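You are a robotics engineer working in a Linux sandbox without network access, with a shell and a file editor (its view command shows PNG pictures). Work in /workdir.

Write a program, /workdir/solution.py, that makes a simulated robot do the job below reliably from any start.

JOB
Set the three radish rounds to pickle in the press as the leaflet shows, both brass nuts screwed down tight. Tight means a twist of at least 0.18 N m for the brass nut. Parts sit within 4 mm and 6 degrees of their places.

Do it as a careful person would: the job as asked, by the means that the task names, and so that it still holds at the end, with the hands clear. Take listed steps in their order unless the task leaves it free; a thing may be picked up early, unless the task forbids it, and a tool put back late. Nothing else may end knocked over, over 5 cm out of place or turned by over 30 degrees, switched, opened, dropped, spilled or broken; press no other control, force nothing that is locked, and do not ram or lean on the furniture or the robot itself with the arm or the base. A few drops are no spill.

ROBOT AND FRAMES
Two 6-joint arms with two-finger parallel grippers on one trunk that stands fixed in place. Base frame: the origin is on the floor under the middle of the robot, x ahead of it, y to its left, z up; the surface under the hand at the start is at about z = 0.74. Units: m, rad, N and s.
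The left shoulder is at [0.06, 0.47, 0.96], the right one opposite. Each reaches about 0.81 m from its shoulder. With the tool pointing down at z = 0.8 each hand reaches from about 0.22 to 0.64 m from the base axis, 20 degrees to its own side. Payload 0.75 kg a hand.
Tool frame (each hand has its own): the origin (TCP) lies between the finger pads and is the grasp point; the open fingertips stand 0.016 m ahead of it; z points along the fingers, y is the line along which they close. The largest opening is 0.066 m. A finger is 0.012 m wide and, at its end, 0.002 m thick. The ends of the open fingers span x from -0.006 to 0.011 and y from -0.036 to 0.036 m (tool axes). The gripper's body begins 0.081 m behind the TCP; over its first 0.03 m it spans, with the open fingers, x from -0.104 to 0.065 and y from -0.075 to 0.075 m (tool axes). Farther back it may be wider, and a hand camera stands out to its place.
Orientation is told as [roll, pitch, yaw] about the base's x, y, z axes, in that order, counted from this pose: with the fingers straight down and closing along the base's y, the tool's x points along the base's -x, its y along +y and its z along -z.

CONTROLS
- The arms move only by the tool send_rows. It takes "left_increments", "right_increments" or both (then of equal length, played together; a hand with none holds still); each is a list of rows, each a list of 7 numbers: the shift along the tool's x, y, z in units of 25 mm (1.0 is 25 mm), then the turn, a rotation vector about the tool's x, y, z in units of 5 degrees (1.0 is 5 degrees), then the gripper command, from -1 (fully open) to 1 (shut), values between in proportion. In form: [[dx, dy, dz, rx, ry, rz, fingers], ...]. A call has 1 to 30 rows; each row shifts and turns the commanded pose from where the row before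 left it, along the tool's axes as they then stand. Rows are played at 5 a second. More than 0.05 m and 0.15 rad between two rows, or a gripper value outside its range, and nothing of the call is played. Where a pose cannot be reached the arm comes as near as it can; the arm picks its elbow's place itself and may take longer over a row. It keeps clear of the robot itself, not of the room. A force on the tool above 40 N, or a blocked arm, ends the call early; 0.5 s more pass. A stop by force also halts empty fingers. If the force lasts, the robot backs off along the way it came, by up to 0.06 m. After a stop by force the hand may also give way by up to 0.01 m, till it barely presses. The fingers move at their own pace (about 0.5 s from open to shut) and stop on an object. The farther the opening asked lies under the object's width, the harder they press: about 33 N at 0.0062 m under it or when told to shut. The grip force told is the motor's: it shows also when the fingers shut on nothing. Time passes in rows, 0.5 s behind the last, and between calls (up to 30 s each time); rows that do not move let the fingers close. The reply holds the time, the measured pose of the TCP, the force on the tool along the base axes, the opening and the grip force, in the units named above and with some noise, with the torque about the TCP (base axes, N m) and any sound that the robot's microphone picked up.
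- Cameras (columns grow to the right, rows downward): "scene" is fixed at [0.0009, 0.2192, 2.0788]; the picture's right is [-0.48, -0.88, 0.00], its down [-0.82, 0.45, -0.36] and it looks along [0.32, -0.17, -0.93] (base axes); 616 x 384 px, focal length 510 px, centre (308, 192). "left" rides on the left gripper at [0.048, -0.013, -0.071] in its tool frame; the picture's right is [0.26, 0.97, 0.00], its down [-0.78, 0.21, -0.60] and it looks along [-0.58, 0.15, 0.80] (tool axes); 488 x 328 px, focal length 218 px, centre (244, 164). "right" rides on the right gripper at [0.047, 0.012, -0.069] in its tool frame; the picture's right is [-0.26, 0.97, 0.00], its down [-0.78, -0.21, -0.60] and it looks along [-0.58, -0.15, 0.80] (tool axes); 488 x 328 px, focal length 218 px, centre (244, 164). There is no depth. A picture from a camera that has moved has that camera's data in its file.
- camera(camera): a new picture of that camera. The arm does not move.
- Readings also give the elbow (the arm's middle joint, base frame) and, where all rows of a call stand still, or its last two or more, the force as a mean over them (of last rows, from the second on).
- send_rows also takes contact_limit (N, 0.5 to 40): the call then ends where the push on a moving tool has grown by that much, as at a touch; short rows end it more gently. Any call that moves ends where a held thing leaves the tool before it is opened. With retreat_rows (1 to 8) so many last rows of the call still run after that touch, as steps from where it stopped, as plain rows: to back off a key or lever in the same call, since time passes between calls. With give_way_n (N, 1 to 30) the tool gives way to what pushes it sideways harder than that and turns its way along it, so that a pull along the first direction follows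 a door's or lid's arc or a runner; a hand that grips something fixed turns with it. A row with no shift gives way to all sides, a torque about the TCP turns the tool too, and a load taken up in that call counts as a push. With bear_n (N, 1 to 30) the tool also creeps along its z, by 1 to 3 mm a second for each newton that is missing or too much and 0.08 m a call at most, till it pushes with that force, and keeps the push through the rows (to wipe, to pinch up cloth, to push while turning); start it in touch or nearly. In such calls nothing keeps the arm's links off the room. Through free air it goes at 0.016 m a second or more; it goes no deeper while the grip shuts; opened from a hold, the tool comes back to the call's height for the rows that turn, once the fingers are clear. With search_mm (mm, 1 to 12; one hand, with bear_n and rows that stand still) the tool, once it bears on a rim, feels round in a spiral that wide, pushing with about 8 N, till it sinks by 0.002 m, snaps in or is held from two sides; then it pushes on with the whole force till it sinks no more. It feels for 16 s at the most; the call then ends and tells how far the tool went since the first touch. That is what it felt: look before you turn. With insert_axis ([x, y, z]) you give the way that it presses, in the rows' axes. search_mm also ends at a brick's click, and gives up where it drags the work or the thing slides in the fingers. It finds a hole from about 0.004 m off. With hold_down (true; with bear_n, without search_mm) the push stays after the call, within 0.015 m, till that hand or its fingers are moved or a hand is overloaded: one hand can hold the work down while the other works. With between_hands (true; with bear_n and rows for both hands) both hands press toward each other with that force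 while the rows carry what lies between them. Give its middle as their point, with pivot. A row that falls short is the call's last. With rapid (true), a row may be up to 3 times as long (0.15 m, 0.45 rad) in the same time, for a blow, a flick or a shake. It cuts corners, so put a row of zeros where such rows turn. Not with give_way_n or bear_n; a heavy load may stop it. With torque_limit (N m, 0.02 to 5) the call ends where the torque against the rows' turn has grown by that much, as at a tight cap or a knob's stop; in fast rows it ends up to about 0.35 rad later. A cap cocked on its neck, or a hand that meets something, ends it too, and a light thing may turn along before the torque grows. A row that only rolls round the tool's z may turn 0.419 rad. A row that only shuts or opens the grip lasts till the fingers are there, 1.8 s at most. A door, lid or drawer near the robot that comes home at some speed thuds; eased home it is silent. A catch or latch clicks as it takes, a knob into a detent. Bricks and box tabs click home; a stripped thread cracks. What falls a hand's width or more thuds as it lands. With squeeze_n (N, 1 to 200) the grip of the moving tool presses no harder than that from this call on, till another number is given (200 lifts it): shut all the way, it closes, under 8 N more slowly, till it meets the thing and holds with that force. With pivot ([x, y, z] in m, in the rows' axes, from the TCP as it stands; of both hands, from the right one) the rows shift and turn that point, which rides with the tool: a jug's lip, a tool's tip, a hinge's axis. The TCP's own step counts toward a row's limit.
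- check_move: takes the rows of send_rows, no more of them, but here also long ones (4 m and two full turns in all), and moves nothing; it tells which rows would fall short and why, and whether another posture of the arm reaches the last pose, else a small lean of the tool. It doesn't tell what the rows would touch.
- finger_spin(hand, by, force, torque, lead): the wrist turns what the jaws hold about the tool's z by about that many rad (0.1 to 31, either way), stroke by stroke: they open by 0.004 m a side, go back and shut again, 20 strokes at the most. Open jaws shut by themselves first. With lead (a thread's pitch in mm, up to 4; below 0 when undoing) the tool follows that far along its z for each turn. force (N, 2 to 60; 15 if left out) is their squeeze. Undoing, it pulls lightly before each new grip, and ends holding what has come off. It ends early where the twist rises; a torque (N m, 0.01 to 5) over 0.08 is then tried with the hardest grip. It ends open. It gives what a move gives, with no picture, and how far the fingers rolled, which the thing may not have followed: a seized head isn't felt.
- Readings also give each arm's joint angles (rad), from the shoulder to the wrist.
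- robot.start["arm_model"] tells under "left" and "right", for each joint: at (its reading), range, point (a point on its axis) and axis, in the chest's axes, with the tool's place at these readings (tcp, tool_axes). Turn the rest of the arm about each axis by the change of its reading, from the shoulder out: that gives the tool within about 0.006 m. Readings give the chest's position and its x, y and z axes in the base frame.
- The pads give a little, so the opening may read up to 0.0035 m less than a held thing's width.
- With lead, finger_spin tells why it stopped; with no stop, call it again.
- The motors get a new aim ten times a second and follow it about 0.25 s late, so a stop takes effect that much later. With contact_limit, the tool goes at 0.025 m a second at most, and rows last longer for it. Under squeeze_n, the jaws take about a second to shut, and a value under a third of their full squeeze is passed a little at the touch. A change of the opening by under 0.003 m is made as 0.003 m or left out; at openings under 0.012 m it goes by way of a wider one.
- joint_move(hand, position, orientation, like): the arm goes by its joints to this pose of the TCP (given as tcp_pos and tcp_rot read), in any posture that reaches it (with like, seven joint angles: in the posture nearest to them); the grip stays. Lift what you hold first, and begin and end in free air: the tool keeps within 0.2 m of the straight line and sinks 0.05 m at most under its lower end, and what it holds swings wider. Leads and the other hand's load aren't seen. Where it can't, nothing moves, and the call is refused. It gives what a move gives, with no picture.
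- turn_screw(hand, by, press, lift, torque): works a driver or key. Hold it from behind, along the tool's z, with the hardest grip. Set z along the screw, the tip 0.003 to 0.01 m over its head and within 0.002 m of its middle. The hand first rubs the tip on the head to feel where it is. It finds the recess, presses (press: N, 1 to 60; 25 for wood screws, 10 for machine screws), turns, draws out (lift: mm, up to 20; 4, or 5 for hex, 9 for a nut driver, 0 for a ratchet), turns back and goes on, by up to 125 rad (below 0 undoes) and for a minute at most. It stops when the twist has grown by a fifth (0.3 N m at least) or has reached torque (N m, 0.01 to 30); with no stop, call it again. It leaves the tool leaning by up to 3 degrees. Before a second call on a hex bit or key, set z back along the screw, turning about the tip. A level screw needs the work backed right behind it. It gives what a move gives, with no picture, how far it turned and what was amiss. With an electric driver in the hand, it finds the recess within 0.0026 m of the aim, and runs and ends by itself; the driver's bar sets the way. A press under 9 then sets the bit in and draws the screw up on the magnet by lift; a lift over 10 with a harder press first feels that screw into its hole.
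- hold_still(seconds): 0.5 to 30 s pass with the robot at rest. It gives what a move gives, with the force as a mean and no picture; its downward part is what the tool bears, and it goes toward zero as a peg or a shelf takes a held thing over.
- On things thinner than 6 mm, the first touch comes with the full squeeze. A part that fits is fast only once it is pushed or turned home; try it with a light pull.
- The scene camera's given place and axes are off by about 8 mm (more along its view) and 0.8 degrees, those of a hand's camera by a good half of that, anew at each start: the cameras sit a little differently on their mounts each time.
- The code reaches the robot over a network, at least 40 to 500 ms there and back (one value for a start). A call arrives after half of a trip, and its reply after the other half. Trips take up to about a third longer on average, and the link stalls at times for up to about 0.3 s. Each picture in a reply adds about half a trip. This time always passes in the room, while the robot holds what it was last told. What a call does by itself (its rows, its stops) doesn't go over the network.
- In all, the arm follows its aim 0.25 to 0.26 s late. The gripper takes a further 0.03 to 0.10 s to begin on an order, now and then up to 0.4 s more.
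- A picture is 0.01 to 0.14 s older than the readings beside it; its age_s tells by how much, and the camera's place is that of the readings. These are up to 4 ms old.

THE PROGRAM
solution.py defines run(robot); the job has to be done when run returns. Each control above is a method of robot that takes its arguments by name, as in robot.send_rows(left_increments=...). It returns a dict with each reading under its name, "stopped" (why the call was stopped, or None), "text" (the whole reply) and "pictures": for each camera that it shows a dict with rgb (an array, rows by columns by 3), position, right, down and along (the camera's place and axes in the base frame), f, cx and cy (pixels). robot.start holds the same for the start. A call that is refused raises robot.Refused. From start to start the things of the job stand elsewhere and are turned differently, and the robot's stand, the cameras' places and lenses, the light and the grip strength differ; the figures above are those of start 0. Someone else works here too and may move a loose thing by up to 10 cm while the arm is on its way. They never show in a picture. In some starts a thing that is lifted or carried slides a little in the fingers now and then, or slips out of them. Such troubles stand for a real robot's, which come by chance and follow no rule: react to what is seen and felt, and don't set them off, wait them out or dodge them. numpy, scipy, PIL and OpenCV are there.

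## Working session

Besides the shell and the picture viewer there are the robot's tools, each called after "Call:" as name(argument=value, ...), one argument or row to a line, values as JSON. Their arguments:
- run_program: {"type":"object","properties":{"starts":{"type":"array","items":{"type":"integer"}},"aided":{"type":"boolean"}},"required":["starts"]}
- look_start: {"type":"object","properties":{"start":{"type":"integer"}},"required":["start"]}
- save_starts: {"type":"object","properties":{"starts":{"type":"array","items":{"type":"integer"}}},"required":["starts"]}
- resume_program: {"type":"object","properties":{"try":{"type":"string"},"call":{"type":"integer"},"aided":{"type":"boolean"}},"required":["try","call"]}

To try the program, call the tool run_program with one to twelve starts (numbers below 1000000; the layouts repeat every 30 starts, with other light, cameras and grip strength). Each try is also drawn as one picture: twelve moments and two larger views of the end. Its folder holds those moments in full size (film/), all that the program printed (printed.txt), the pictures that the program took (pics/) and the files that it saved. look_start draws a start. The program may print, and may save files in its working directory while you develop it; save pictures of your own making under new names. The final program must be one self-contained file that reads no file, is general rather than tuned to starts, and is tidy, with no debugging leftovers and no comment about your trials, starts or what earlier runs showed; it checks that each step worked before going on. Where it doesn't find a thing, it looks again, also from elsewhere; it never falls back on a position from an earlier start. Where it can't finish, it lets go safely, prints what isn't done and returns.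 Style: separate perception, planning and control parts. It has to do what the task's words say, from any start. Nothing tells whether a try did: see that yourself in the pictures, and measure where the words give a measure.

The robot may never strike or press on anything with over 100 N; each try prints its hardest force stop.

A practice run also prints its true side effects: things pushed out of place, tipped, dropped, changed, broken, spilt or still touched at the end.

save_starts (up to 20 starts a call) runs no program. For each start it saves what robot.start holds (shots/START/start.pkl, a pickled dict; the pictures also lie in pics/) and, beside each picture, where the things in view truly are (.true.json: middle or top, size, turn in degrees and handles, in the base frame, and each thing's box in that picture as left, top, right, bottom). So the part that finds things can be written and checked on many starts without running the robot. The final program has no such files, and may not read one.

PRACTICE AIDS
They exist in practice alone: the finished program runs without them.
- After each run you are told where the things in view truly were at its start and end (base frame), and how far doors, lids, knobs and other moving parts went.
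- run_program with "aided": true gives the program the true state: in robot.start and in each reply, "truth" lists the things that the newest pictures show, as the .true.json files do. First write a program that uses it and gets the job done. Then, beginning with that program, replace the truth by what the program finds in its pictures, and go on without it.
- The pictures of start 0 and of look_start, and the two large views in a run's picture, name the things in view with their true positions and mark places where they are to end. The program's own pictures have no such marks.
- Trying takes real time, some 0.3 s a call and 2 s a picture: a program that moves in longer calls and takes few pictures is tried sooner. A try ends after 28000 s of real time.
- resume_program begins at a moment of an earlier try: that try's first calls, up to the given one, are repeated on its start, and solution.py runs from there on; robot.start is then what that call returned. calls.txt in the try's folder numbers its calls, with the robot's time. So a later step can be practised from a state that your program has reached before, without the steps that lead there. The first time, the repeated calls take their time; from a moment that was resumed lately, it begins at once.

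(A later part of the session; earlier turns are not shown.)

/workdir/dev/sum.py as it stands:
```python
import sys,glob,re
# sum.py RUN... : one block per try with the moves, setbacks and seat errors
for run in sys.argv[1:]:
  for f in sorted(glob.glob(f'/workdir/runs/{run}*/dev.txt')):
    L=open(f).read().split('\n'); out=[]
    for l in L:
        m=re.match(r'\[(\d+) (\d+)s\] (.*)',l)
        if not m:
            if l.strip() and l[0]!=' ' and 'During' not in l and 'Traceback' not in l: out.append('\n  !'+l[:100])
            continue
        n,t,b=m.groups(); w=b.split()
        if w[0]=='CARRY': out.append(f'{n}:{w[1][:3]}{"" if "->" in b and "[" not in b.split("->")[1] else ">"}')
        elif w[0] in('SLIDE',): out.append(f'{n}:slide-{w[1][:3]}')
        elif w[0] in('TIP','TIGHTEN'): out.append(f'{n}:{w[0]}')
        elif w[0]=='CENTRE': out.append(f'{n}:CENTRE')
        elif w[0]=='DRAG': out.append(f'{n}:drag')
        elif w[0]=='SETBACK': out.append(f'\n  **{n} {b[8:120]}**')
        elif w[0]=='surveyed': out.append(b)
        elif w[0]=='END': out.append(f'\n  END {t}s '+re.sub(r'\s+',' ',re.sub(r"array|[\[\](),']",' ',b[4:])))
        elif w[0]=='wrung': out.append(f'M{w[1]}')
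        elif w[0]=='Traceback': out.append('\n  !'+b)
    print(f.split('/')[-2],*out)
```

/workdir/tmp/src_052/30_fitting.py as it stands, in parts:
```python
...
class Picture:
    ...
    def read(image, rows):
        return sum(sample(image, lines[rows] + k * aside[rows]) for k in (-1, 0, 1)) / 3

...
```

View /workdir/tmp/a.png

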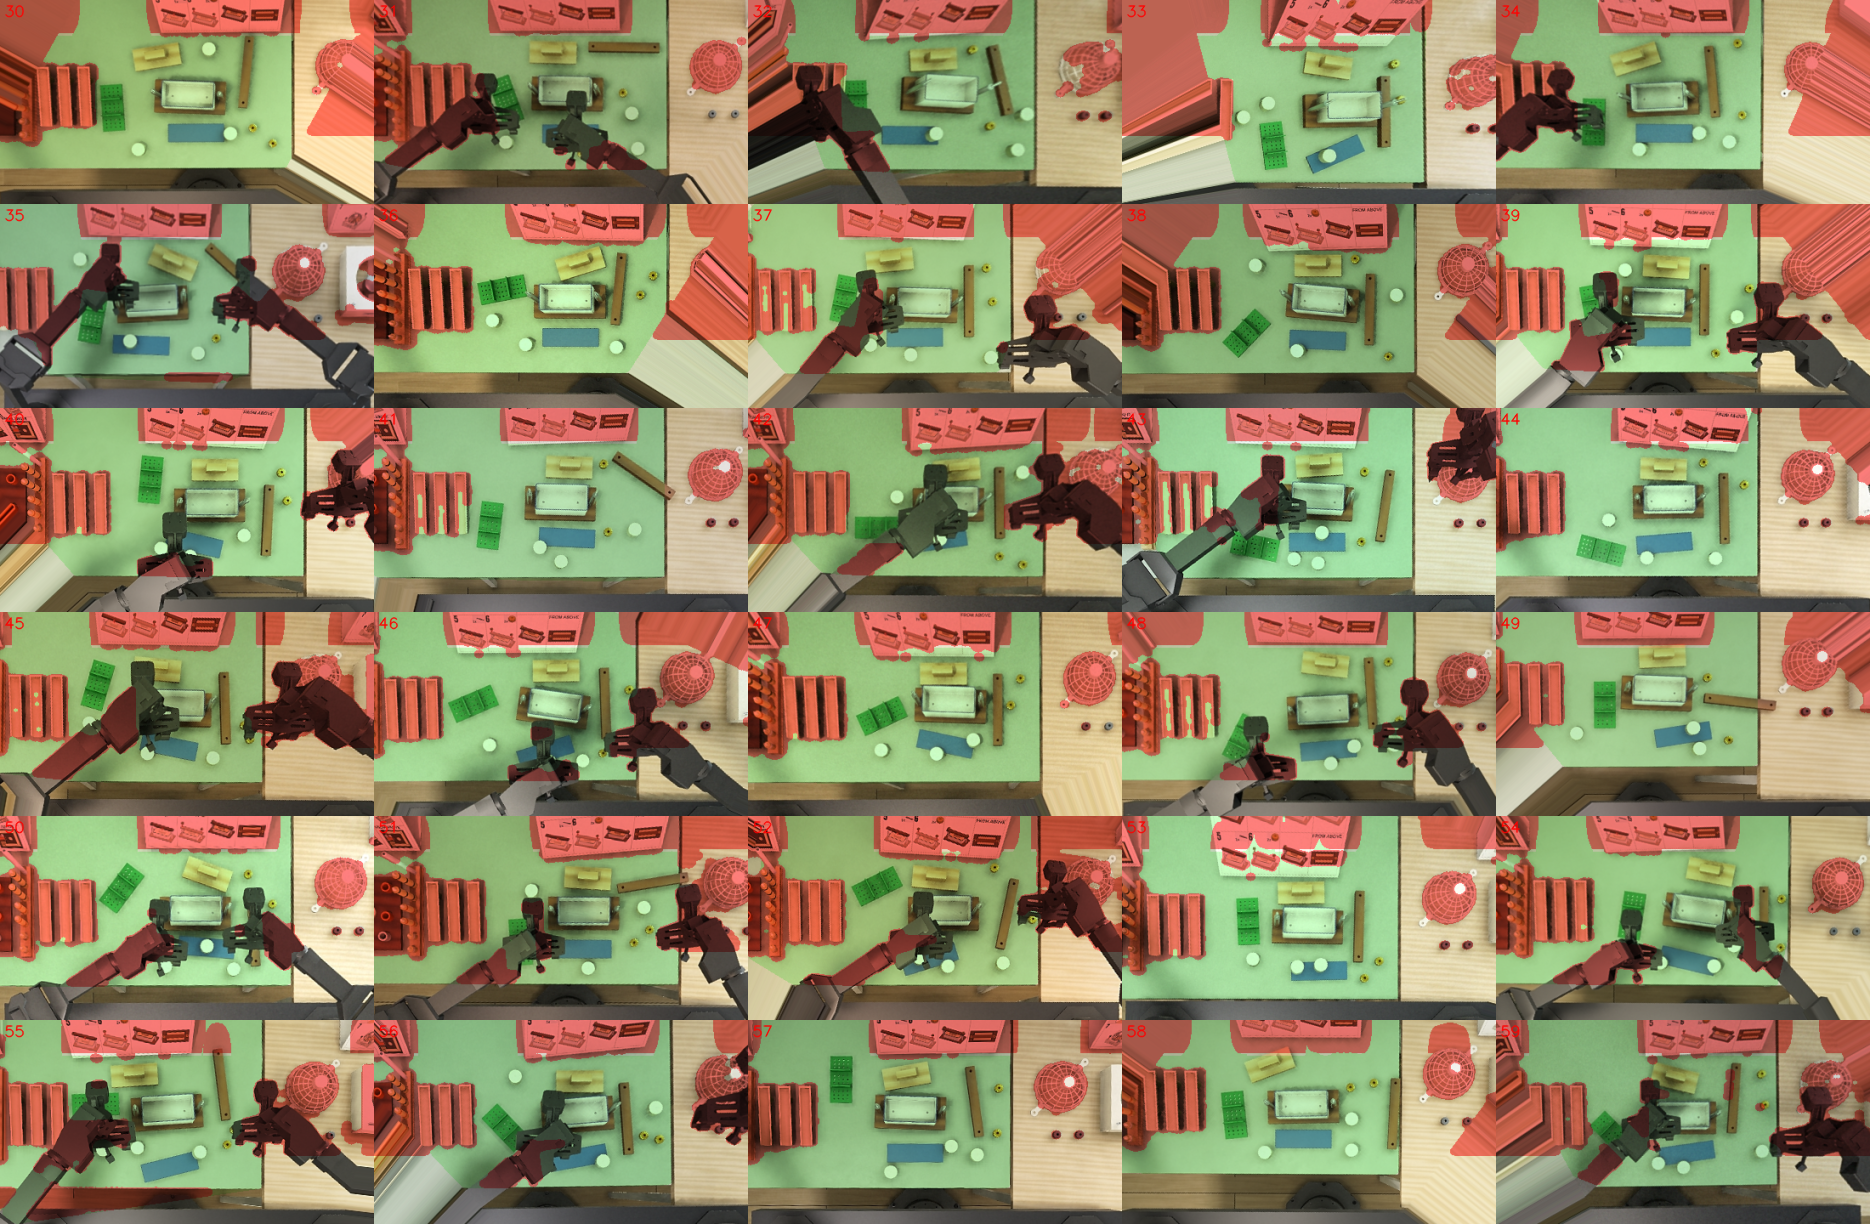

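Call:
run_program(
  starts=[32,62,63,64,67,68],
  aided=true,
)

```text
start 32: the program ran to its end; ended at 852 s after 477 calls; force stops 0; side effects: none; picture: runs/056_start32/film.png
truly, at the start (base frame, m): radish round middle [0.312, -0.287, 0.751], turned -30.0 degrees; radish round middle [0.438, -0.32, 0.751], turned -4.0 degrees; radish round middle [0.366, 0.003, 0.757], turned -90.0 degrees; press tub middle [0.506, -0.014, 0.799], turned -93.0 degrees; drain grid middle [0.478, 0.27, 0.751], turned 2.0 degrees; pressing plate middle [0.634, -0.001, 0.76], turned -87.0 degrees; cross bar middle [0.561, -0.236, 0.748], turned 13.0 degrees; brass nut middle [0.398, -0.2, 0.749], turned 0.0 degrees; brass nut middle [0.667, -0.135, 0.749], turned 118.0 degrees; small cutting board middle [0.367, 0.077, 0.743], turned -90.0 degrees; noodle chute middle [0.497, 0.348, 0.764], turned -180.0 degrees; thumb nut middle [0.437, -0.53, 0.75], turned -90.0 degrees
truly, at the end (base frame, m): press tub middle [0.479, -0.012, 0.799], turned -90.0 degrees; pressing plate middle [0.479, -0.014, 0.809], turned -90.0 degrees; cross bar middle [0.479, -0.011, 0.838], turned 91.0 degrees; brass nut middle [0.407, -0.22, 0.755], turned -134.0 degrees; brass nut middle [0.379, 0.02, 0.755], turned 104.0 degrees; small cutting board middle [0.367, 0.077, 0.743], turned -90.0 degrees; thumb nut middle [0.437, -0.53, 0.75], turned -90.0 degrees; fan guard middle [0.607, -0.545, 0.774], turned -90.0 degrees; noodle chute middle [0.497, 0.488, 0.764], turned -180.0 degrees; tall post middle [0.592, 0.562, 0.811], turned -90.0 degrees; thumb nut middle [0.437, -0.61, 0.75], turned -90.0 degrees; noodle chute middle [0.497, 0.418, 0.764], turned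 -180.0 degrees; riser pipe middle [0.637, 0.562, 0.833], turned -90.0 degrees; noodle chute middle [0.497, 0.348, 0.764], turned -180.0 degrees
Starting the step afresh: the grid is not where it was.
Starting the step afresh: the right arm stopped short (stopped in row 4 (right hand): the held thing left the tool; the commanded pose is now the measured one).
Starting the step afresh: the right arm stopped short (stopped in row 4 (right hand): the held thing left the tool; the commanded pose is now the measured one).
Starting the step afresh: the nut does not lie as was thought.
Starting the step afresh: the nut does not lie as was thought.

start 62: the program ran to its end; ended at 1183 s after 625 calls; force stops 0; side effects: none; picture: runs/056_start62/film.png
truly, at the start (base frame, m): radish round middle [0.312, -0.287, 0.751], turned -30.0 degrees; radish round middle [0.438, -0.32, 0.751], turned -4.0 degrees; radish round middle [0.366, 0.003, 0.757], turned -90.0 degrees; press tub middle [0.506, -0.014, 0.799], turned -93.0 degrees; drain grid middle [0.478, 0.27, 0.751], turned 2.0 degrees; pressing plate middle [0.634, -0.001, 0.76], turned -87.0 degrees; cross bar middle [0.561, -0.236, 0.748], turned 13.0 degrees; brass nut middle [0.398, -0.2, 0.749], turned 0.0 degrees; brass nut middle [0.667, -0.135, 0.749], turned 118.0 degrees; small cutting board middle [0.367, 0.077, 0.743], turned -90.0 degrees; noodle chute middle [0.497, 0.348, 0.764], turned -180.0 degrees; thumb nut middle [0.437, -0.53, 0.75], turned -90.0 degrees; noodle chute middle [0.497, 0.418, 0.764], turned -180.0 degrees
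truly, at the end (base frame, m): press tub middle [0.478, -0.013, 0.799], turned -91.0 degrees; drain grid middle [0.48, -0.015, 0.774], turned 89.0 degrees; pressing plate middle [0.479, -0.014, 0.809], turned -90.0 degrees; cross bar middle [0.479, -0.013, 0.838], turned 89.0 degrees; brass nut middle [0.477, -0.121, 0.855], turned -121.0 degrees; brass nut middle [0.479, 0.095, 0.855], turned 68.0 degrees; short post middle [0.367, 0.562, 0.771], turned -90.0 degrees; short post middle [0.412, 0.562, 0.771], turned -90.0 degrees; medium post middle [0.457, 0.562, 0.791], turned -90.0 degrees; thumb nut middle [0.437, -0.61, 0.75], turned -90.0 degrees; thumb nut middle [0.437, -0.53, 0.75], turned -90.0 degrees; medium post middle [0.502, 0.562, 0.791], turned -90.0 degrees; tall post middle [0.547, 0.562, 0.811], turned -90.0 degrees; post rack middle [0.502, 0.562, 0.751], turned -90.0 degrees; noodle chute middle [0.497, 0.488, 0.764], turned -180.0 degrees; tall post middle [0.592, 0.562, 0.811], turned -90.0 degrees
Starting the step afresh: the grid is not where it was.
Starting the step afresh: the left arm stopped short (stopped in row 6 (left hand): the held thing left the tool; the commanded pose is now the measured one).

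start 63: the program ran to its end; ended at 1155 s after 603 calls; force stops 0; side effects: none; picture: runs/056_start63/film.png
truly, at the start (base frame, m): radish round middle [0.425, 0.231, 0.751], turned -3.0 degrees; radish round middle [0.474, 0.144, 0.751], turned -138.0 degrees; radish round middle [0.289, -0.062, 0.757], turned -36.0 degrees; press tub middle [0.451, -0.112, 0.799], turned -89.0 degrees; drain grid middle [0.329, 0.117, 0.751], turned 7.0 degrees; pressing plate middle [0.612, -0.075, 0.76], turned -99.0 degrees; cross bar middle [0.447, -0.27, 0.748], turned 0.0 degrees; brass nut middle [0.488, -0.325, 0.749], turned -123.0 degrees; brass nut middle [0.615, -0.304, 0.749], turned 83.0 degrees; small cutting board middle [0.298, -0.102, 0.743], turned -66.0 degrees; noodle chute middle [0.447, 0.298, 0.764], turned -180.0 degrees; noodle chute middle [0.447, 0.368, 0.764], turned -180.0 degrees; noodle chute middle [0.447, 0.438, 0.764], turned -180.0 degrees
truly, at the end (base frame, m): press tub middle [0.44, -0.015, 0.799], turned -92.0 degrees; drain grid middle [0.441, -0.016, 0.774], turned -93.0 degrees; pressing plate middle [0.441, -0.018, 0.809], turned -92.0 degrees; cross bar middle [0.44, -0.016, 0.838], turned 88.0 degrees; brass nut middle [0.436, -0.123, 0.855], turned 24.0 degrees; brass nut middle [0.445, 0.093, 0.855], turned 90.0 degrees; medium post middle [0.407, 0.512, 0.791], turned -90.0 degrees; thumb nut middle [0.387, -0.58, 0.75], turned -90.0 degrees; thumb nut middle [0.387, -0.66, 0.75], turned -90.0 degrees; medium post middle [0.452, 0.512, 0.791], turned -90.0 degrees; tall post middle [0.497, 0.512, 0.811], turned -90.0 degrees; post rack middle [0.452, 0.512, 0.751], turned -90.0 degrees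; tall post middle [0.542, 0.512, 0.811], turned -90.0 degrees; noodle chute middle [0.447, 0.438, 0.764], turned -180.0 degrees; riser pipe middle [0.587, 0.512, 0.833], turned -90.0 degrees; fan guard middle [0.557, -0.595, 0.774], turned -90.0 degrees
Starting the step afresh: the right arm stopped short (stopped in row 7 (right hand): the held thing left the tool; the commanded pose is now the measured one).

start 64: the program ran to its end; ended at 1032 s after 549 calls; force stops 0; side effects: none; picture: runs/056_start64/film.png
truly, at the start (base frame, m): radish round middle [0.313, 0.151, 0.751], turned 137.0 degrees; radish round middle [0.342, -0.162, 0.751], turned -151.0 degrees; radish round middle [0.371, -0.057, 0.751], turned -73.0 degrees; press tub middle [0.491, 0.073, 0.799], turned -87.0 degrees; drain grid middle [0.41, 0.318, 0.751], turned -1.0 degrees; pressing plate middle [0.633, 0.171, 0.76], turned -71.0 degrees; cross bar middle [0.554, -0.099, 0.748], turned 6.0 degrees; brass nut middle [0.437, -0.206, 0.749], turned -113.0 degrees; brass nut middle [0.69, -0.188, 0.749], turned -115.0 degrees; small cutting board middle [0.372, 0.07, 0.743], turned -90.0 degrees; thumb nut middle [0.437, -0.43, 0.75], turned -90.0 degrees
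truly, at the end (base frame, m): press tub middle [0.472, 0.01, 0.799], turned -93.0 degrees; pressing plate middle [0.471, 0.008, 0.809], turned -94.0 degrees; cross bar middle [0.472, 0.01, 0.838], turned 88.0 degrees; brass nut middle [0.467, -0.098, 0.855], turned 32.0 degrees; brass nut middle [0.477, 0.118, 0.855], turned 153.0 degrees; short post middle [0.367, 0.662, 0.771], turned -90.0 degrees; short post middle [0.412, 0.662, 0.771], turned -90.0 degrees; thumb nut middle [0.437, -0.51, 0.75], turned -90.0 degrees; noodle chute middle [0.497, 0.588, 0.764], turned -180.0 degrees; noodle chute middle [0.497, 0.518, 0.764], turned -180.0 degrees; thumb nut middle [0.437, -0.43, 0.75], turned -90.0 degrees; post rack middle [0.502, 0.662, 0.751], turned -90.0 degrees; noodle chute middle [0.497, 0.448, 0.764], turned -180.0 degrees
Starting the step afresh: the radish round is not where it was.

start 67: the program ran to its end; ended at 1095 s after 571 calls; force stops 0; side effects: none; picture: runs/056_start67/film.png
truly, at the start (base frame, m): radish round middle [0.344, 0.228, 0.751], turned -60.0 degrees; radish round middle [0.309, 0.087, 0.751], turned 22.0 degrees; radish round middle [0.298, -0.191, 0.751], turned -10.0 degrees; press tub middle [0.484, 0.046, 0.799], turned -92.0 degrees; drain grid middle [0.51, 0.318, 0.751], turned -12.0 degrees; pressing plate middle [0.644, 0.158, 0.76], turned -84.0 degrees; cross bar middle [0.497, -0.12, 0.748], turned 0.0 degrees; brass nut middle [0.612, -0.18, 0.749], turned -70.0 degrees; brass nut middle [0.494, -0.202, 0.749], turned 82.0 degrees; small cutting board middle [0.372, 0.07, 0.743], turned -90.0 degrees; thumb nut middle [0.437, -0.43, 0.75], turned -90.0 degrees
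truly, at the end (base frame, m): press tub middle [0.47, 0.017, 0.799], turned -90.0 degrees; drain grid middle [0.469, 0.018, 0.774], turned -90.0 degrees; pressing plate middle [0.471, 0.015, 0.809], turned -90.0 degrees; cross bar middle [0.47, 0.018, 0.838], turned 90.0 degrees; brass nut middle [0.47, 0.125, 0.855], turned 168.0 degrees; brass nut middle [0.471, -0.091, 0.855], turned 6.0 degrees; short post middle [0.367, 0.662, 0.771], turned -90.0 degrees; short post middle [0.412, 0.662, 0.771], turned -90.0 degrees; noodle chute middle [0.497, 0.588, 0.764], turned 180.0 degrees; thumb nut middle [0.437, -0.43, 0.75], turned -90.0 degrees; noodle chute middle [0.497, 0.518, 0.764], turned 180.0 degrees; post rack middle [0.502, 0.662, 0.751], turned -90.0 degrees; noodle chute middle [0.497, 0.448, 0.764], turned 180.0 degrees

start 68: the program ran to its end; ended at 1126 s after 640 calls; force stops 0; side effects: none; picture: runs/056_start68/film.png
truly, at the start (base frame, m): radish round middle [0.324, 0.039, 0.755], turned 164.0 degrees; radish round middle [0.621, 0.184, 0.751], turned 21.0 degrees; radish round middle [0.517, -0.307, 0.751], turned -115.0 degrees; press tub middle [0.491, -0.047, 0.799], turned -95.0 degrees; drain grid middle [0.388, 0.225, 0.751], turned -44.0 degrees; pressing plate middle [0.625, -0.03, 0.76], turned -90.0 degrees; cross bar middle [0.469, -0.212, 0.748], turned -1.0 degrees; brass nut middle [0.302, -0.276, 0.749], turned -32.0 degrees; brass nut middle [0.646, -0.161, 0.749], turned -85.0 degrees; small cutting board middle [0.363, -0.027, 0.743], turned -93.0 degrees
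truly, at the end (base frame, m): press tub middle [0.467, -0.018, 0.799], turned -88.0 degrees; drain grid middle [0.468, -0.019, 0.774], turned -88.0 degrees; pressing plate middle [0.469, -0.019, 0.809], turned -88.0 degrees; cross bar middle [0.468, -0.018, 0.838], turned 92.0 degrees; brass nut middle [0.471, -0.126, 0.855], turned 112.0 degrees; brass nut middle [0.463, 0.09, 0.855], turned 139.0 degrees; short post middle [0.367, 0.562, 0.771], turned -90.0 degrees; thumb nut middle [0.437, -0.61, 0.75], turned -90.0 degrees; thumb nut middle [0.437, -0.53, 0.75], turned -90.0 degrees; post rack middle [0.502, 0.562, 0.751], turned -90.0 degrees; noodle chute middle [0.497, 0.488, 0.764], turned 180.0 degrees; noodle chute middle [0.497, 0.418, 0.764], turned 180.0 degrees; riser pipe middle [0.637, 0.562, 0.833], turned -90.0 degrees; fan guard middle [0.607, -0.545, 0.774], turned -90.0 degrees; noodle chute middle [0.497, 0.348, 0.764], turned 180.0 degrees
```

```bash
cd /workdir; python dev/sum.py 056; cat dev/trace.py | head -30; tail -60 runs/056_start32/dev.txt | cut -c1-220
```

```text
056_start32 surveyed [] [3, -1, 5, 5, 5, 5, 5, 4, 5, 6] 51:drag 73:drag 95:gri 
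  **102 the grid is not where it was** 107:gri 142:rad 
  **157 the right arm stopped short (stopped in row 4 (right hand): the held thing left the tool; the commanded pose is ** 166:rad 207:rad 246:rad 293:nut> 320:slide-pla 341:pla 377:bar 414:nut 
  **428 the right arm stopped short (stopped in row 4 (right hand): the held thing left the tool; the commanded pose is ** 437:nut 
  **439 the nut does not lie as was thought** 444:TIP 468:TIP 
  **470 the nut does not lie as was thought** 475:nut 
  **477 the nut does not lie as was thought** 
  !<run_path>.Setback: the nut does not lie as was thought 
  !AssertionError
056_start62 surveyed [] [1, -1, 4, 2, 1, 2, 3, 1, 1, 2] 25:drag 44:drag 66:gri 
  **72 the grid is not where it was** 77:gri 113:rad 154:rad 192:rad 233:nut> 260:slide-pla 281:pla 
  **297 the left arm stopped short (stopped in row 6 (left hand): the held thing left the tool; the commanded pose is no** 306:pla 340:bar 374:nut M0.09 M0.34 497:nut M0.09 M0.33 
  END 1182s  gri -2. -2. 22.5 0 rad pla -1. -1. 49. 0 bar 0. -1. 90. 0 nut -108. -0.9 107.2 0 108. 0.9 107.2 0 
056_start63 surveyed [] [5, -1, 4, 7, 6, 4, 5, 6, 8, 7] 24:gri> 48:drag 68:gri 111:rad 
  **126 the right arm stopped short (stopped in row 7 (right hand): the held thing left the tool; the commanded pose is ** 135:rad 172:rad> 201:rad 241:rad 284:nut> 310:slide-pla 328:pla 363:bar 399:nut M0.34 498:nut M0.34 
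  END 1154s  gri -1. -1. 22.5 0 rad pla -3. -1.1 49. 0 bar -1. -0. 90. 0 nut -108.1 0.2 107.2 0 108.1 -1.2 107.2 0 
056_start64 surveyed [] [3, -1, 2, 4, 4, 2, 4, 4, 6, 5] 24:bar> 51:drag 73:gri 112:rad 153:rad 
  **157 the radish round is not where it was** 162:rad 198:rad 241:nut> 267:pla 306:bar 341:nut M0.36 445:nut M0.33 
  END 1032s  gri -2. -0.1 22.5 0 rad pla -2. 0.9 49. 0 bar 0. 0. 90. 0 nut -108.1 -0.7 107.2 0 108.1 0.7 107.2 0 
056_start67 surveyed [] [5, -1, 6, 8, 5, 3, 2, 4, 8, 5] 24:bar> 49:drag 73:drag 97:gri 134:rad 177:rad 219:rad 257:nut> 283:slide-pla 303:pla 338:bar 372:nut M0.34 467:nut M0.35 
  END 1094s  gri 1. 1. 22.5 0 rad pla -2. -1. 49. 0 bar 1. 0. 90. 0 nut 108. 0. 107.2 0 -108. -1. 107.2 0 
056_start68 surveyed [] [6, -1, 6, 7, 5, 5, 7, 6, 6, 4] 24:drag 44:drag 71:drag 96:gri 136:rad 182:rad> 210:rad 250:rad> 277:rad 316:nut> 343:slide-pla 364:pla 397:bar 431:nut M0.33 528:nut M0.34 
  END 1126s  gri -1. -1. 22.5 0 rad pla -1.1 -2. 49. 0 bar -0. -1. 90. 0 nut -108.1 -0.2 107.2 0 108.1 0.2 107.2 0 
exec(open('/workdir/dev/lib.py').read())
def trace(run,a,b):
    d=pickle.load(open(glob.glob(f'/workdir/runs/{run}*/log.pkl')[0],'rb')); off=d.get('offset',0); cmd={h:read_pose(d['log'][0][2],h) for h in SIDE}; last={}
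    for n,(name,kw,rep) in enumerate(d['log']):
        n+=off
        for h in SIDE:
            if name=='joint_move' and kw['hand']==h: cmd[h]=pose(kw['position'],Rotation.from_euler('xyz',kw['orientation']).as_matrix()@POINTING_DOWN)
            elif name=='send_rows' and h+'_increments' in kw:
                for r in kw[h+'_increments']: cmd[h]=nudged(cmd[h],np.r_[np.array(r[:3])*.025,np.radians(r[3:6])*5])
            elif not(name=='finger_spin' and kw['hand']==h): continue
            if rep.get('stopped'): cmd[h]=read_pose(rep,h)
            q=joints_for(h,read_pose(rep,h)); c=joints_for(h,cmd[h]); T=forward(h,q+d['errors'][h][:6])
            if a<=n<=b and h in last: print(n,h[0],len(kw.get(h+'_increments',[])),'daim',((c-last[h][0])*1e3).round().astype(int),'dq',((q-last[h][1])*1e3).round().astype(int),'lag',((c-q)*1e3).round().astype(int),(T[:3,3]*1e3).round(1),'F',np.round(rep[h+'_ft_force']).astype(int),rep['stopped'] or '')
            last[h]=(c,q)
if __name__=='__main__': trace(sys.argv[1],int(sys.argv[2]),int(sys.argv[3]))
[420 749s]    fingers 44 -> 43.9 0.1
[420 749s]    settle r 0 [ 1.   0.  -2.9]  
[423 752s]    descend r 3 [ 2.3  0.  -4.7]   1.8/0 2.8/1 2.3/1
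[424 754s]    fingers 0 -> 28.1 33.0
[427 756s]    fit nut 0.88/43 [ 0.2 -0.1 -0.2] [ 0. -0.  0.] err [-1.5  2.4 -1.7] yaw 0.0 tilt 0.3/0
[427 756s]    fit nut 0.84/42 [ 0.7 -0.2 -1. ] [ 0. -0.  0.] err [-1.   2.3 -2.5] yaw 0.0 tilt 0.3/0
[428 758s] SETBACK the right arm stopped short (stopped in row 4 (right hand): the held thing left the tool; the commanded pose is now the measured one)
[431 762s]    fingers 6 -> 6.0 0.0
[437 773s] CARRY nut right lean 0 merit 4.6 [ 396.5 -255.6] -> nut 1 screwed tight
[439 779s]    fit nut 0.76/47 [-3.  -4.4 -0.3] [-0.   0.   7.5] err [-1.9  1.2 -1.5] yaw 0.0 tilt 0.0/180
[439 779s]    fit uptur 1.00/115 [-2.6 -4.4  0. ] [ 0.   0.1 -6. ] err [-1.5  1.3  0. ] yaw 0.0 tilt 0.1/180
[439 779s] SETBACK the nut does not lie as was thought
[444 789s] TIP upturned nut right 10.5 [ 396.5 -260.7] -> [ 405. -220.]
[446 796s]    fit nut 0.48/26 [-3.8 -0.7 -1.1] [-0.   0.  -2.6] err [ 0.6 -1.9 -2.4] yaw 0.0 tilt 0.0/180
[446 796s]    fit uptur 0.99/98 [-4.4 -0.7 -0.9] [  0.    0.  -13.6] err [ 0.9 -2.5 -0.9] yaw 0.0 tilt 0.0/180
[446 796s]    fit falle 0.75/25 [ 1.9 15.1 -1. ] [-0.  -0.3  6.2] err [  3.  -13.2   3.8] yaw 28.2 tilt 0.3/180
[446 796s]    fit uptur 0.96/96 [-3.8 -0.8 -1.3] [ 0.   0.1 -0.4] err [ 0.7 -1.9 -1.3] yaw 0.0 tilt 0.1/180
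[447 798s]    settle r 0 [ 1.2 -0.8  7.3]  
[448 798s]    fit uptur 0.76/77 [-0.2  0.2 -1.3] [ 0.   0.1 -0. ] err [ 0.6 -2.1 -2.6] yaw 0.0 tilt 0.2/180
[449 799s]    fingers 44 -> 43.9 0.0
[449 799s]    settle r 0 [0.8 0.  3.9]  
[452 803s]    descend r 3 [ 1.1  0.5 -2.3]   1.0/1 0.6/2 1.1/2
[453 804s]    fingers 0 -> 27.6 33.1
[456 807s]    fit uptur 0.86/70 [-0.7  0.  -0.4] [-0.  0.  0.] err [ 1.4 -2.4 -3.2] yaw 0.0 tilt 0.2/179
[456 807s]    fit uptur 0.86/70 [-2.1  0.1 -0. ] [-0.1  0.1 -0. ] err [ 1.8 -3.8 -2.8] yaw 0.0 tilt 0.4/179
[459 817s]    fit uptur 0.80/65 [ 0.1  0.1 -0.1] [-0. -0.  0.] err [-1.2  2.   0.8] yaw 0.0 tilt 79.9/100
[459 817s]    fit uptur 0.83/67 [-0.1  0.3 -0.1] [-0. -0. -0.] err [-1.1  2.1  1. ] yaw 0.0 tilt 79.8/100
[459 817s]    fit uptur 0.82/67 [-0.8  0.3  0.1] [-0.1 -0.  -0. ] err [-1.   2.1  1.7] yaw 0.0 tilt 79.8/100
[464 824s]    descend r 4 [ 2.2 17.1 -1.4] [0.  0.1 0. ]  0.1/1 0.2/2 2.2/10
[465 825s]    fingers 42 -> 41.6 0.0
[468 829s] TIP fallen nut right 10.5 [ 405. -220.] -> [ 405. -265.]
[470 835s]    fit nut 0.71/30 [-13.8   2.1  -2.1] [-0.1 -0.   0.1] err [-10.2  11.2  -9.4] yaw 0.0 tilt 0.1/90
[470 835s]    fit uptur 0.54/53 [2.3 1.6 1.1] [ 0.  -0.   6.2] err [ 0.7 -0.5 -4.9] yaw 0.0 tilt 0.0/90
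[470 835s]    fit falle 0.83/24 [-6.3  2.1 -0.5] [0.  0.1 6.3] err [-5.   5.9 -1.8] yaw -84.7 tilt 0.1/90
[470 835s]    fit falle 0.75/22 [-6.8 -1.1 -0.6] [-0.  -0.  22.1] err [-4.8  6.2 -1.8] yaw 81.1 tilt 0.0/90
[470 835s] SETBACK the nut does not lie as was thought
[475 845s] CARRY nut right lean 0 merit 4.6 [ 396.8 -208.8] -> nut 1 screwed tight
[477 852s]    fit nut 0.40/25 [ 3.6 -8.2  0.9] [ 0.  -0.   3.5] err [-4.7  4.2 -6.4] yaw 0.0 tilt 0.0/90
[477 852s]    fit uptur 0.41/45 [ 4.1 -8.5  1.6] [0.  0.  1.9] err [-4.1  4.1 -4.4] yaw 0.0 tilt 0.0/90
[477 852s] SETBACK the nut does not lie as was thought
[477 852s]  thing)
    ~~~~~~~~~~~~~~~^^^^^^^^^^^^^^^^
  File "solution.py", line 2090, in check_side
    raise Setback("the nut does not lie as was thought")
<run_path>.Setback: the nut does not lie as was thought

During handling of the above exception, another exception occurred:

Traceback (most recent call last):
  File "solution.py", line 2720, in run
    for s in seats[:UPTO]: job.fill(s)
                           ~~~~~~~~^^^
  File "solution.py", line 2593, in fill
    self.recover(why)
    ~~~~~~~~~~~~^^^^^
  File "solution.py", line 2668, in recover
    def recover(self,why): P('SETBACK',why); robot.setbacks=getattr(robot,'_r') and robot.__dict__.get('setbacks',0)+1; assert robot.setbacks<=MAX_SETBACKS; old_r(self,why)
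                                                                                                                               ^^^^^^^^^^^^^^^^^^^^^^^^^^^^
AssertionError
```

```bash
cd /workdir; cat src/60_bench.py src/70_job.py
```

```text
# ======================================================================================
# Control: moving about the table and looking at it
# ======================================================================================

class Bench:
    """Both arms, of which one works at a time, and what the cameras tell of the table."""

    # Swing and lean (degrees) and distance of the views from which an arm is calibrated.
    CALIBRATION_VIEWS = ((90, 45, 0.42), (-60, 45, 0.42), (-80, 15, 0.25), (110, 15, 0.25))
    # Places on a hand's own side, with its swing and lean, from which the table is searched.
    SCAN_VIEWS = ((0.4, 0.3, -30, 0), (0.5, 0.2, -30, 0), (0.6, 0.2, -90, 15),
                  (0.3, 0.1, -30, 0), (0.5, 0.2, 30, 0), (0.4, 0.1, 90, 0))

    def __init__(self, robot):
        self.robot, self.world = robot, World()
        self.arms = {hand: Arm(robot, hand) for hand in SIDE}
        self.models = {hand: arm.model for hand, arm in self.arms.items()}
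        self.parked, self.correction = set(), np.eye(4)

    def travel(self, arm, goal):
        arm.follow(route(arm.model, Terrain(self.world, arm.load), moving_points(arm), arm.tool,
                         within_reach(arm.model, goal), 0.025 if arm.load else 0.04))

    def park(self, *hands):
        for hand in sorted(set(hands) - self.parked):
            if self.world.clutter is not None:
                self.travel(self.arms[hand], park_pose(hand))
            self.arms[hand].jump(park_pose(hand))
            self.parked.add(hand)

    def use(self, hand):
        self.park(*(other for other in SIDE if other != hand))
        self.parked.discard(hand)
        return self.arms[hand]

    def overview(self):
        self.park(*SIDE)
        return self.robot.camera(camera="scene")["pictures"]["scene"]

    def _calibrate(self, swung):
        """One round of views; tells whether they showed enough, with the tub standing still."""
        world, record = self.world, self.overview()
        world.tub.pose = None
        world.search([scene_picture(record)], [world.tub])
        self.scan([world.tub])
        if world.tub.pose is None:
            return False
        calibration = Calibration(self.models, world.tub.pose)
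        for hand in SIDE:
            arm, shots = self.use(hand), []
            for swing, lean, distance in self.CALIBRATION_VIEWS:
                shots.append(self.glance(arm, world.tub.position + 0.04 * UP, swing + swung, lean, distance))
            if not calibration.add_fingers(shots) or sum(calibration.add(shot, TUB, 0.55) for shot in shots) < 3:
                return False
        self.correction, later = (scene_correction(r, world.tub.pose, calibration.tub)
                                  for r in (record, self.overview()))
        world.place(world.tub, calibration.tub)
        return np.abs(apply((later - self.correction) @ calibration.tub, TUB.corners))[:, :2].max() < 0.005

    def calibrate(self):
        if not any(self._calibrate(swung) for swung in (0, -15, 15, -30)):
            raise Setback("the cameras do not show the tub well enough")

    def glance(self, arm, point, swing, lean, distance):
        """A shot of a point from well above all that stands on the table."""
        view = view_pose(arm.hand, point, *np.radians([swing, lean]), distance)
        arm.follow(joint_path(arm.true_joints, joints_for(arm.hand, within_reach(arm.model, view)), 0.04))
        return arm.shoot()

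    def scan(self, wanted):
        """Search with the hands' cameras for those things that have no pose yet."""
        if all(thing.pose is not None for thing in wanted):
            return
        pictures = []
        for hand, (ahead, aside, swing, lean) in itertools.product(SIDE, self.SCAN_VIEWS):
            arm, point = self.use(hand), np.array([ahead, -aside * SIDE[hand], TABLE_Z])
            pictures.append(arm.model.picture(self.glance(arm, point, swing, lean, 0.42)))
        self.park(*SIDE)
        self.world.search(pictures, wanted)

    def survey(self):
        """Find everything that is not yet in the tub afresh."""
        world, picture = self.world, scene_picture(self.overview(), self.correction)
        world.renew(picture)
        self.scan(world.missing())
        world.chart(picture)

    def picture(self, arm, widths=(0.25, 1.0, 2.5)):
        """A picture from the hand; what the hand holds is placed in it."""
        picture = arm.model.picture(arm.shoot())
        if arm.load:
            tool, thing = picture.place @ inverse(arm.model.mount), arm.load
            sighting = fit_in_hand(picture, thing.shape, tool, arm.hold, widths)
            if sighting.support < 0.3:
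                raise Setback(f"the {thing.shape.name} has shifted in the fingers")
            thing.pose, arm.hold = sighting.pose, inverse(tool) @ sighting.pose
        return picture

    def locate(self, picture, thing, doubt, trust=0, least=12):
        """Correct the pose of a thing that lies about where it is expected.

        The pose that it has counts for as much as trust edge points; least of them have to show.
        """
        sighting = fit(picture, thing.shape, thing.pose, doubt, self.world.others(thing))
        if sighting.support < 0.5 or sighting.count < least:
            if thing is not self.world.tub:
                self.world.refute(thing)
            raise Setback(f"the {thing.shape.name} is not where it was")
        self.world.place(thing, blend(sighting.pose, thing.pose, trust / (1 + trust + sighting.count)))

    @staticmethod
    def trust(arm):
        """A broad load hides most of the tub, so what the empty hand saw of it keeps its weight."""
        return 100 if arm.load and arm.load.shape in BROAD else 0

    def look(self, arm, thing, near, focus=np.eye(4)):
        """Find a thing from the place round this tool pose that shows it best; returns the picture."""
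        if not self.trust(arm):
            self.world.lay_flat(thing)
        self.travel(arm, vantage(self.world, arm, thing, near, focus))
        picture = self.picture(arm)
        if thing.kind is NUT:
            self.check_side(picture, thing)
        elif thing.shape.symmetry and not arm.load:
            self.check_ends(picture, thing)
        self.locate(picture, thing, resting_doubt(thing.shape, 6, 4), self.trust(arm))
        return picture

    def check_side(self, picture, nut):
        """A nut that has fallen may lie on any side."""
        shape, sighting = fit_nut(picture, nut.pose, self.world.others(nut))
        turned = shape.symmetry and abs(difference(nut.pose, sighting.pose)[5]) > 0.2
        if sighting.support > 0.6 and (shape is not nut.shape or turned):
            nut.shape, nut.pose = shape, sighting.pose
            raise Setback("the nut does not lie as was thought")

    def check_ends(self, picture, thing):
        """A long part that was moved along its length still shows most edges where they were."""
        doubt = resting_doubt(thing.shape, 6, 4)
        sighting = fit_lengthwise(picture, thing.shape, thing.pose, doubt, self.world.others(thing))
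        shift = apart(sighting.pose, thing.pose) if sighting.support > 0.7 else 0.0
        if shift > 0.012:
            self.world.place(thing, sighting.pose)
        if shift > 0.025:
            raise Setback(f"the {thing.shape.name} is not where it was")

    def inspect(self, arm, thing, near, doubt):
        """Measure, with an empty hand, where a thing lies in the tub; unseen, it counts as loose."""
        world, tub = self.world, self.world.tub
        arm.set_fingers(FULL_OPENING)
        picture = self.look(arm, tub, near, inverse(tub.pose) @ thing.pose)
        if len(telling_edges(picture, thing.shape, thing.pose, world.others(thing))) < 30:
            self.travel(arm, vantage(world, arm, thing, near, np.eye(4)))
            picture = self.picture(arm)
        thing.seat = None
        self.locate(picture, thing, doubt)
        world.put(thing, inverse(tub.pose) @ thing.pose)

    def look_again(self, arm, thing, shift_mm=1.5):
        """Refine a pose that was just found, if enough of the thing shows from here.

        Past a load too little shows to tell the thing's turn.
        """
        picture = self.picture(arm)
        if len(telling_edges(picture, thing.shape, thing.pose, self.world.others(thing))) >= 25:
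            doubt = (shift_mm / 1.5) ** 2 * resting_doubt(thing.shape, 1.5, 0.03 if arm.load else 0.6)
            self.locate(picture, thing, doubt, self.trust(arm), least=0)


# ======================================================================================
# The job
# ======================================================================================

class Job:
    SKILLS = {Slide: slide, Centring: centre, Drag: drag, Tipping: tip_over, Tightening: screw_further}
    TROUBLE = (Setback, ValueError, IndexError, cv2.error)  # the others where a fit or a plan has no solution

    def __init__(self, robot):
        self.bench = Bench(robot)
        self.world = self.bench.world
        self.planner = Planner(self.world, self.bench.models)

    def perform(self, move):
        if type(move) in self.SKILLS:
            self.SKILLS[type(move)](self.bench, move)
        elif move.seat is None:
            put_down(self.bench, pick(self.bench, move), move.target)
        else:
            install(self.bench, move)

    def free_hands(self):
        """Go up into free air, put down what is still held, and park."""
        bench = self.bench
        for hand, arm in bench.arms.items():
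            if hand not in bench.parked:
                back_off(bench, arm)
                if arm.load:
                    put_down(bench, arm, self.planner.rest_for(arm))
        bench.park(*SIDE)

    def recover(self, why):
        for _ in range(4):
            print(f"Starting the step afresh: {why}.")
            for hand in set(SIDE) - self.bench.parked:
                self.planner.mishaps[hand].append(self.bench.arms[hand].tool)
            try:
                self.free_hands()
                return self.bench.survey()
            except self.TROUBLE as setback:
                why = setback
        raise why

    def give_up_on(self, seat):
        """Parts that cannot be got at may have been misread, so they are sought afresh."""
        for thing in self.planner.candidates(seat) if self.world.tub.pose is not None else ():
            if thing.seat is None:
                self.world.refute(thing)
        raise Setback(f"no way is seen to get {seat.name}")

    def fill(self, seat):
        for _ in range(24):
            if seat.name not in (other.name for other in open_seats(self.world)):
                return
            try:
                move = self.world.tub.pose is not None and self.planner.next_move(seat)
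                if not move:
                    self.give_up_on(seat)
                self.perform(move)
            except self.TROUBLE as why:
                self.recover(why)
        raise Setback("a step has failed too often")

    def do(self):
        try:
            self.bench.calibrate()
            self.bench.survey()
            for seat in SEATS:
                self.fill(seat)
            print("The press is loaded and both nuts are tight.")
        except self.TROUBLE as why:
            print(f"Stopping, since {why}. Not done: {'; '.join(s.name for s in open_seats(self.world))}.")
        with contextlib.suppress(*self.TROUBLE):
            self.free_hands()


def run(robot):
    Job(robot).do()
```

```bash
cd /workdir; cat dev/show.py; python - <<'E'
import re
for l in open('/workdir/runs/056_start32/calls.txt').read().splitlines()[425:480]: print(l[:110])
E
cat src/20_parts.py | sed -n 1,200p
```

```text
exec(open('/workdir/dev/lib.py').read())
NAMED={s.name:s for s in (TUB,GRID,RADISH,PLATE,BAR,NUT,BOARD,UPTURNED_NUT,FALLEN_NUT)}
def load(run):
    d=pickle.load(open(glob.glob(f'/workdir/runs/{run}*/log.pkl')[0],'rb')); off=d.get('offset',0)
    d['fits']=[f for f in d['fits'] if 'pictures' in d['log'][f['n']-off][2]]
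    for f in d['fits']:
        rep=d['log'][f['n']-off][2]; f['hand']=list(rep['pictures'])[0]; f['rec']=rep['pictures'][f['hand']]; p=Picture(f['rec']['rgb'],f['place'],f['lens']); p.blocked=np.unpackbits(f['blocked']).reshape(328,488); f['pic']=p
        f['others']=[(NAMED[a],b) for a,b in f['others']]; f['shape']=NAMED[f['shape']]
    return d
if __name__=='__main__':
    d=load(sys.argv[1]); ns=eval(sys.argv[2]); z=float(sys.argv[3]) if len(sys.argv)>3 else 1; ims=[]
    for n in ns:
        fs=[f for f in d['fits'] if f['n']==n]
        if fs: ims.append(overlay(fs[0]['pic'],[(f['shape'],f['pose'],match_edges(f['pic'],f['shape'],f['pose'],spread(.1,.1),f['others'])) for f in fs],z))
        else: ims.append(cv2.resize(list(d['log'][n-d.get('offset',0)][2]['pictures'].values())[0]['rgb'][:,:,::-1].astype(np.uint8),(int(488*z),int(328*z))))
    sheet(ims,max(1,int(1950//(488*z))),'/workdir/tmp/a.png',1,ns)
426 756.0 s send_rows
427 756.2 s camera
428 758.0 s send_rows
429 759.0 s send_rows
430 761.3 s send_rows
431 762.4 s send_rows
432 763.5 s send_rows
433 765.7 s send_rows
434 767.0 s send_rows
435 771.7 s send_rows
436 772.6 s joint_move
437 772.8 s camera
438 778.8 s send_rows
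439 779.0 s camera
440 781.0 s send_rows
441 783.3 s send_rows
442 787.8 s send_rows
443 788.7 s joint_move
444 788.9 s camera
445 795.5 s send_rows
446 795.7 s camera
447 798.0 s send_rows
448 798.2 s camera
449 799.4 s send_rows
450 800.6 s send_rows
451 801.9 s send_rows
452 803.2 s send_rows
453 804.2 s send_rows
454 805.3 s send_rows
455 806.8 s send_rows
456 806.9 s camera
457 813.9 s send_rows
458 817.3 s send_rows
459 817.5 s camera
460 819.0 s send_rows
461 820.2 s send_rows
462 821.5 s send_rows
463 822.8 s send_rows
464 823.8 s send_rows
465 824.7 s send_rows
466 825.8 s send_rows
467 827.6 s send_rows
468 828.7 s send_rows
469 834.6 s send_rows
470 834.8 s camera
471 836.8 s send_rows
472 839.0 s send_rows
473 844.5 s send_rows
474 845.4 s joint_move
475 845.6 s camera
476 851.7 s send_rows
477 851.9 s camera


# ======================================================================================
# Models: the parts (sizes in mm, origin in the middle of the underside, x lengthwise)
# ======================================================================================

# Kinds of edge: of a block, of a drum, of a patch, of one that shows only from near, and a line.
CORNER, OUTLINE, MARK, FINE_MARK, RIDGE = range(5)

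# A cue, reckoned from the logarithms of the colours, is high on the thing.
CUES = {
    "blue": lambda r, g, b: np.clip(b - (r + g) / 2, -0.3, 1.0),
    "brown": lambda r, g, b: np.clip(r - g, 0.0, 0.5),
    "green": lambda r, g, b: np.clip(g - (r + b) / 2, 0.1, 0.7),
    "bright green": lambda r, g, b: np.clip(1.14 * g - 0.36 * r - 0.43 * b, 1.5, 3.0),
    "tan": lambda r, g, b: np.clip(np.minimum(r - 0.3 * g - 0.7 * b, 0.85 - 1.5 * (r - g)), 0.03, 0.5),
    "gold": lambda r, g, b: np.clip(np.minimum(0.5 * r + 0.3 * g - 0.8 * b, 3 * g - 2 * r - b), 0.2, 1.0),
    "white": lambda r, g, b: np.clip(0.3 * r + 1.2 * b, 5.0, 9.0),
    "dark": lambda r, g, b: -0.4 * (r + g) - 0.2 * b,
    "mirror": lambda r, g, b: 0 * r,
}
POST_X = 108.3
CUE_NAMES = list(CUES)
SLAB_AXES = np.array([[1, 0, 0], [0, 1, 0], [0, 0, 1], [1, 1, 0], [1, -1, 0]], float)
SLAB_AXES /= np.linalg.norm(SLAB_AXES, axis=1, keepdims=True)


def rectangle(length, width, spacing, margin=1.5):
    """Points round a rectangle, and their outward normals."""
    points, normals = [], []
    for (nx, ny), (reach, span) in zip(((1, 0), (0, 1), (-1, 0), (0, -1)),
                                       itertools.cycle(((length, width), (width, length)))):
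        run = max(span / 2 - margin, 0)
        for along in np.linspace(-run, run, 1 + round(2 * run / spacing)):
            points.append((nx * reach / 2 - ny * along, ny * reach / 2 + nx * along, 0))
            normals.append((nx, ny, 0))
    return np.array(points, float), np.array(normals, float)


def circle(diameter, count):
    normals = np.array([heading(2 * math.pi * k / count) for k in range(count)])
    return normals * diameter / 2, normals


class Shape:
    """Upright blocks and drums, with the edges by which a camera can place them."""

    def __init__(self, name, symmetry, lobed=False):
        self.name, self.lobed = name, lobed
        self.symmetry = symmetry  # turn about z that leaves it the same; 0 if it is round
        self.centres, self.slabs, self.footprints, self._edges = [], [], [], []

    def line(self, points, tangents, face, other, cue, kind, solid=-1):
        tags = np.tile([CUE_NAMES.index(cue), kind, solid], (len(points), 1))
        columns = np.broadcast_arrays(points * MM, tangents, face, other)
        self._edges.append(np.hstack([*columns, tags]))

    def _solid(self, at, height, slabs, corners, walls, ring, cue, kind):
        at, index = np.array(at, float), len(self.centres)
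        self.centres.append((at + UP * height / 2) * MM)
        self.slabs.append(np.array(slabs) * MM)
        self.footprints.append(np.vstack([corners + at, corners + at + UP * height]) * MM)
        if cue is None:
            return
        points, normals = ring
        for level, face in ((0, -UP), (height, UP)):
            self.line(points + at + UP * level, np.cross(UP, normals), face, normals, cue, kind, index)
        rise = np.arange(2.5, height - 2, 3.5)[:, None] * UP
        for k, corner in enumerate(corners):
            self.line(corner + at + rise, UP, walls[k], walls[(k + 1) % len(walls)], cue, kind, index)

    def block(self, at, length, width, height, cue=None, spacing=4):
        corners = np.array([[1, 1, 0], [-1, 1, 0], [-1, -1, 0], [1, -1, 0]]) * [length, width, 0]
        slabs = length / 2, width / 2, height / 2, length + width, length + width
        self._solid(at, height, slabs, corners / 2, circle(1, 4)[1],
                    rectangle(length, width, spacing), cue, CORNER)

    def drum(self, at, diameter, height, cue=None):
        ring = circle(diameter, 36)
        corners = ring[0] @ rot_z(math.pi / 36).T
        slabs = np.array([diameter, diameter, height, diameter, diameter]) / 2
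        self._solid(at, height, slabs, corners, ring[1], ring, cue, OUTLINE)

    def patch(self, at, ring, cue, kind=MARK):
        """The border of a level patch on the first solid; the cue falls along the ring's normals."""
        self.line(ring[0] + at, np.cross(UP, ring[1]), UP, ring[1], cue, kind, 0)

    def top_at(self, point):
        """Height of the highest broad face over a point; 0 beside the shape."""
        within = (np.abs(point - self.centres) < self.slabs[:, :3])[:, :2].all(1)
        within &= self.slabs[:, :2].min(1) > 0.008
        return max((self.centres[:, 2] + self.slabs[:, 2])[within], default=0.0)

    def finish(self, T=np.eye(4)):
        """Complete the shape, with all that was added laid into the pose T."""
        table = np.vstack(self._edges)
        self.point = apply(T, table[:, :3])
        self.tangent, self.face, self.other = (table[:, k:k + 3] @ T[:3, :3].T for k in (3, 6, 9))
        self.cue, self.kind, self.solid = table[:, 12:].astype(int).T
        self.centres, self.slabs = apply(T, np.reshape(self.centres, (-1, 3))), np.array(self.slabs)
        self.axes, self.footprints = SLAB_AXES @ T[:3, :3].T, [apply(T, part) for part in self.footprints]
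        self.corners = np.vstack(self.footprints) if self.footprints else self.point
        self.size = np.r_[np.ptp(self.corners[:, :2], axis=0), self.corners[:, 2].max()]
        return self


def tub_shape():
    shape = Shape("tub", math.pi)
    shape.block((0, 0, 0), 250, 116, 14, "brown", spacing=5)
    shape.block((0, 0, 14), 171, 82, 8)
    for side in (-1, 1):
        shape.block((0, side * 43, 14), 178, 3.5, 52)
        shape.block((side * 87.3, 0, 14), 3.5, 89, 52)
        for bottom, top, diameter in ((14, 87, 18), (87, 117.3, 7)):
            shape.drum((side * POST_X, 0, bottom), diameter, top - bottom)
        shape.patch((side * POST_X, 0, 87), circle(18, 20), "mirror")
        shape.patch((side * POST_X, 0, 117.3), circle(6.1, 10), "mirror", FINE_MARK)
    points, normals = rectangle(174.2, 85.5, 4, margin=7)
    shape.line(points + UP * 65.2, np.cross(UP, normals), UP, normals, "blue", RIDGE)
    return shape.finish()


def grid_shape():
    shape = Shape("grid", math.pi)
    shape.block((0, 0, 0), 166, 78, 5, "green", spacing=3)
    for side in (-1, 1):
        shape.block((side * 28, 0, 5), 4, 72, 18, "green", spacing=3)
    points, normals = circle(5, 4)
    for bay, x, y in itertools.product((-56, 0, 56), (-13, 0, 13), (-24, -8, 8, 24)):
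        shape.patch((bay + x, y, 5), (points, -normals), "bright green", FINE_MARK)
    return shape.finish()


def radish_shape():
    shape = Shape("radish round", 0)
    shape.drum((0, 0, 0.5), 46, 20.5, "mirror")
    shape.patch((0, 0, 22), circle(44.4, 48), "white")
    return shape.finish()


def plate_shape():
    shape = Shape("plate", math.pi)
    shape.block((0, 0, 0), 164, 76, 10, "tan", spacing=3)
    shape.block((0, 0, 10), 70, 26, 30, "tan", spacing=3)
    return shape.finish()


def bar_shape():
    shape = Shape("bar", math.pi)
    shape.block((0, 0, 0), 250, 32, 16, "brown", spacing=3)
    for side in (-1, 1):
        shape.patch((side * POST_X, 0, 16), circle(9.5, 16), "mirror")
    return shape.finish()


def nut_shape():
    shape = Shape("nut", 0, lobed=True)
    shape.drum((0, 0, 2.3), 27.7, 13.2, "gold")
    shape.patch((0, 0, 16.3), circle(8.9, 20), "dark")
    return shape.finish()


def toppled_nut_shape(name, symmetry, T):
    """A nut whose foot, a narrow boss under a flange, points along the z axis of T."""
    shape = Shape(name, symmetry, lobed=True)
    shape.drum((0, 0, 3), 27.5, 10.3, "gold")
    shape.drum((0, 0, 13.3), 17, 4.7, "gold")
    for z, diameter, count, cue in ((13.5, 27, 36, "mirror"), (18, 17, 28, "mirror"), (18, 10.2, 20, "dark")):
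        shape.patch((0, 0, z), circle(diameter, count), cue, FINE_MARK)
    return shape.finish(T)


def post_shape():
    shape = Shape("post", 0)
    shape.drum((0, 0, 14), 18, 73, "mirror")
    return shape.finish()


def board_shape():
    shape = Shape("cutting board", math.pi)
    shape.block((0, 0, 0), 200, 66, 6, "blue")
    return shape.finish()


TUB, GRID, RADISH, PLATE = tub_shape(), grid_shape(), radish_shape(), plate_shape()
BAR, NUT, POST, BOARD = bar_shape(), nut_shape(), post_shape(), board_shape()
UPTURNED_NUT = toppled_nut_shape("upturned nut", 0, np.eye(4))
FALLEN_NUT = toppled_nut_shape("fallen nut", 2 * math.pi, pose((-0.008, 0, 0.0138), rot_y(math.pi / 2)))
BROAD = (GRID, PLATE)
POST_PLACES = [pose((side * POST_X * MM, 0, 0)) for side in (-1, 1)]
```

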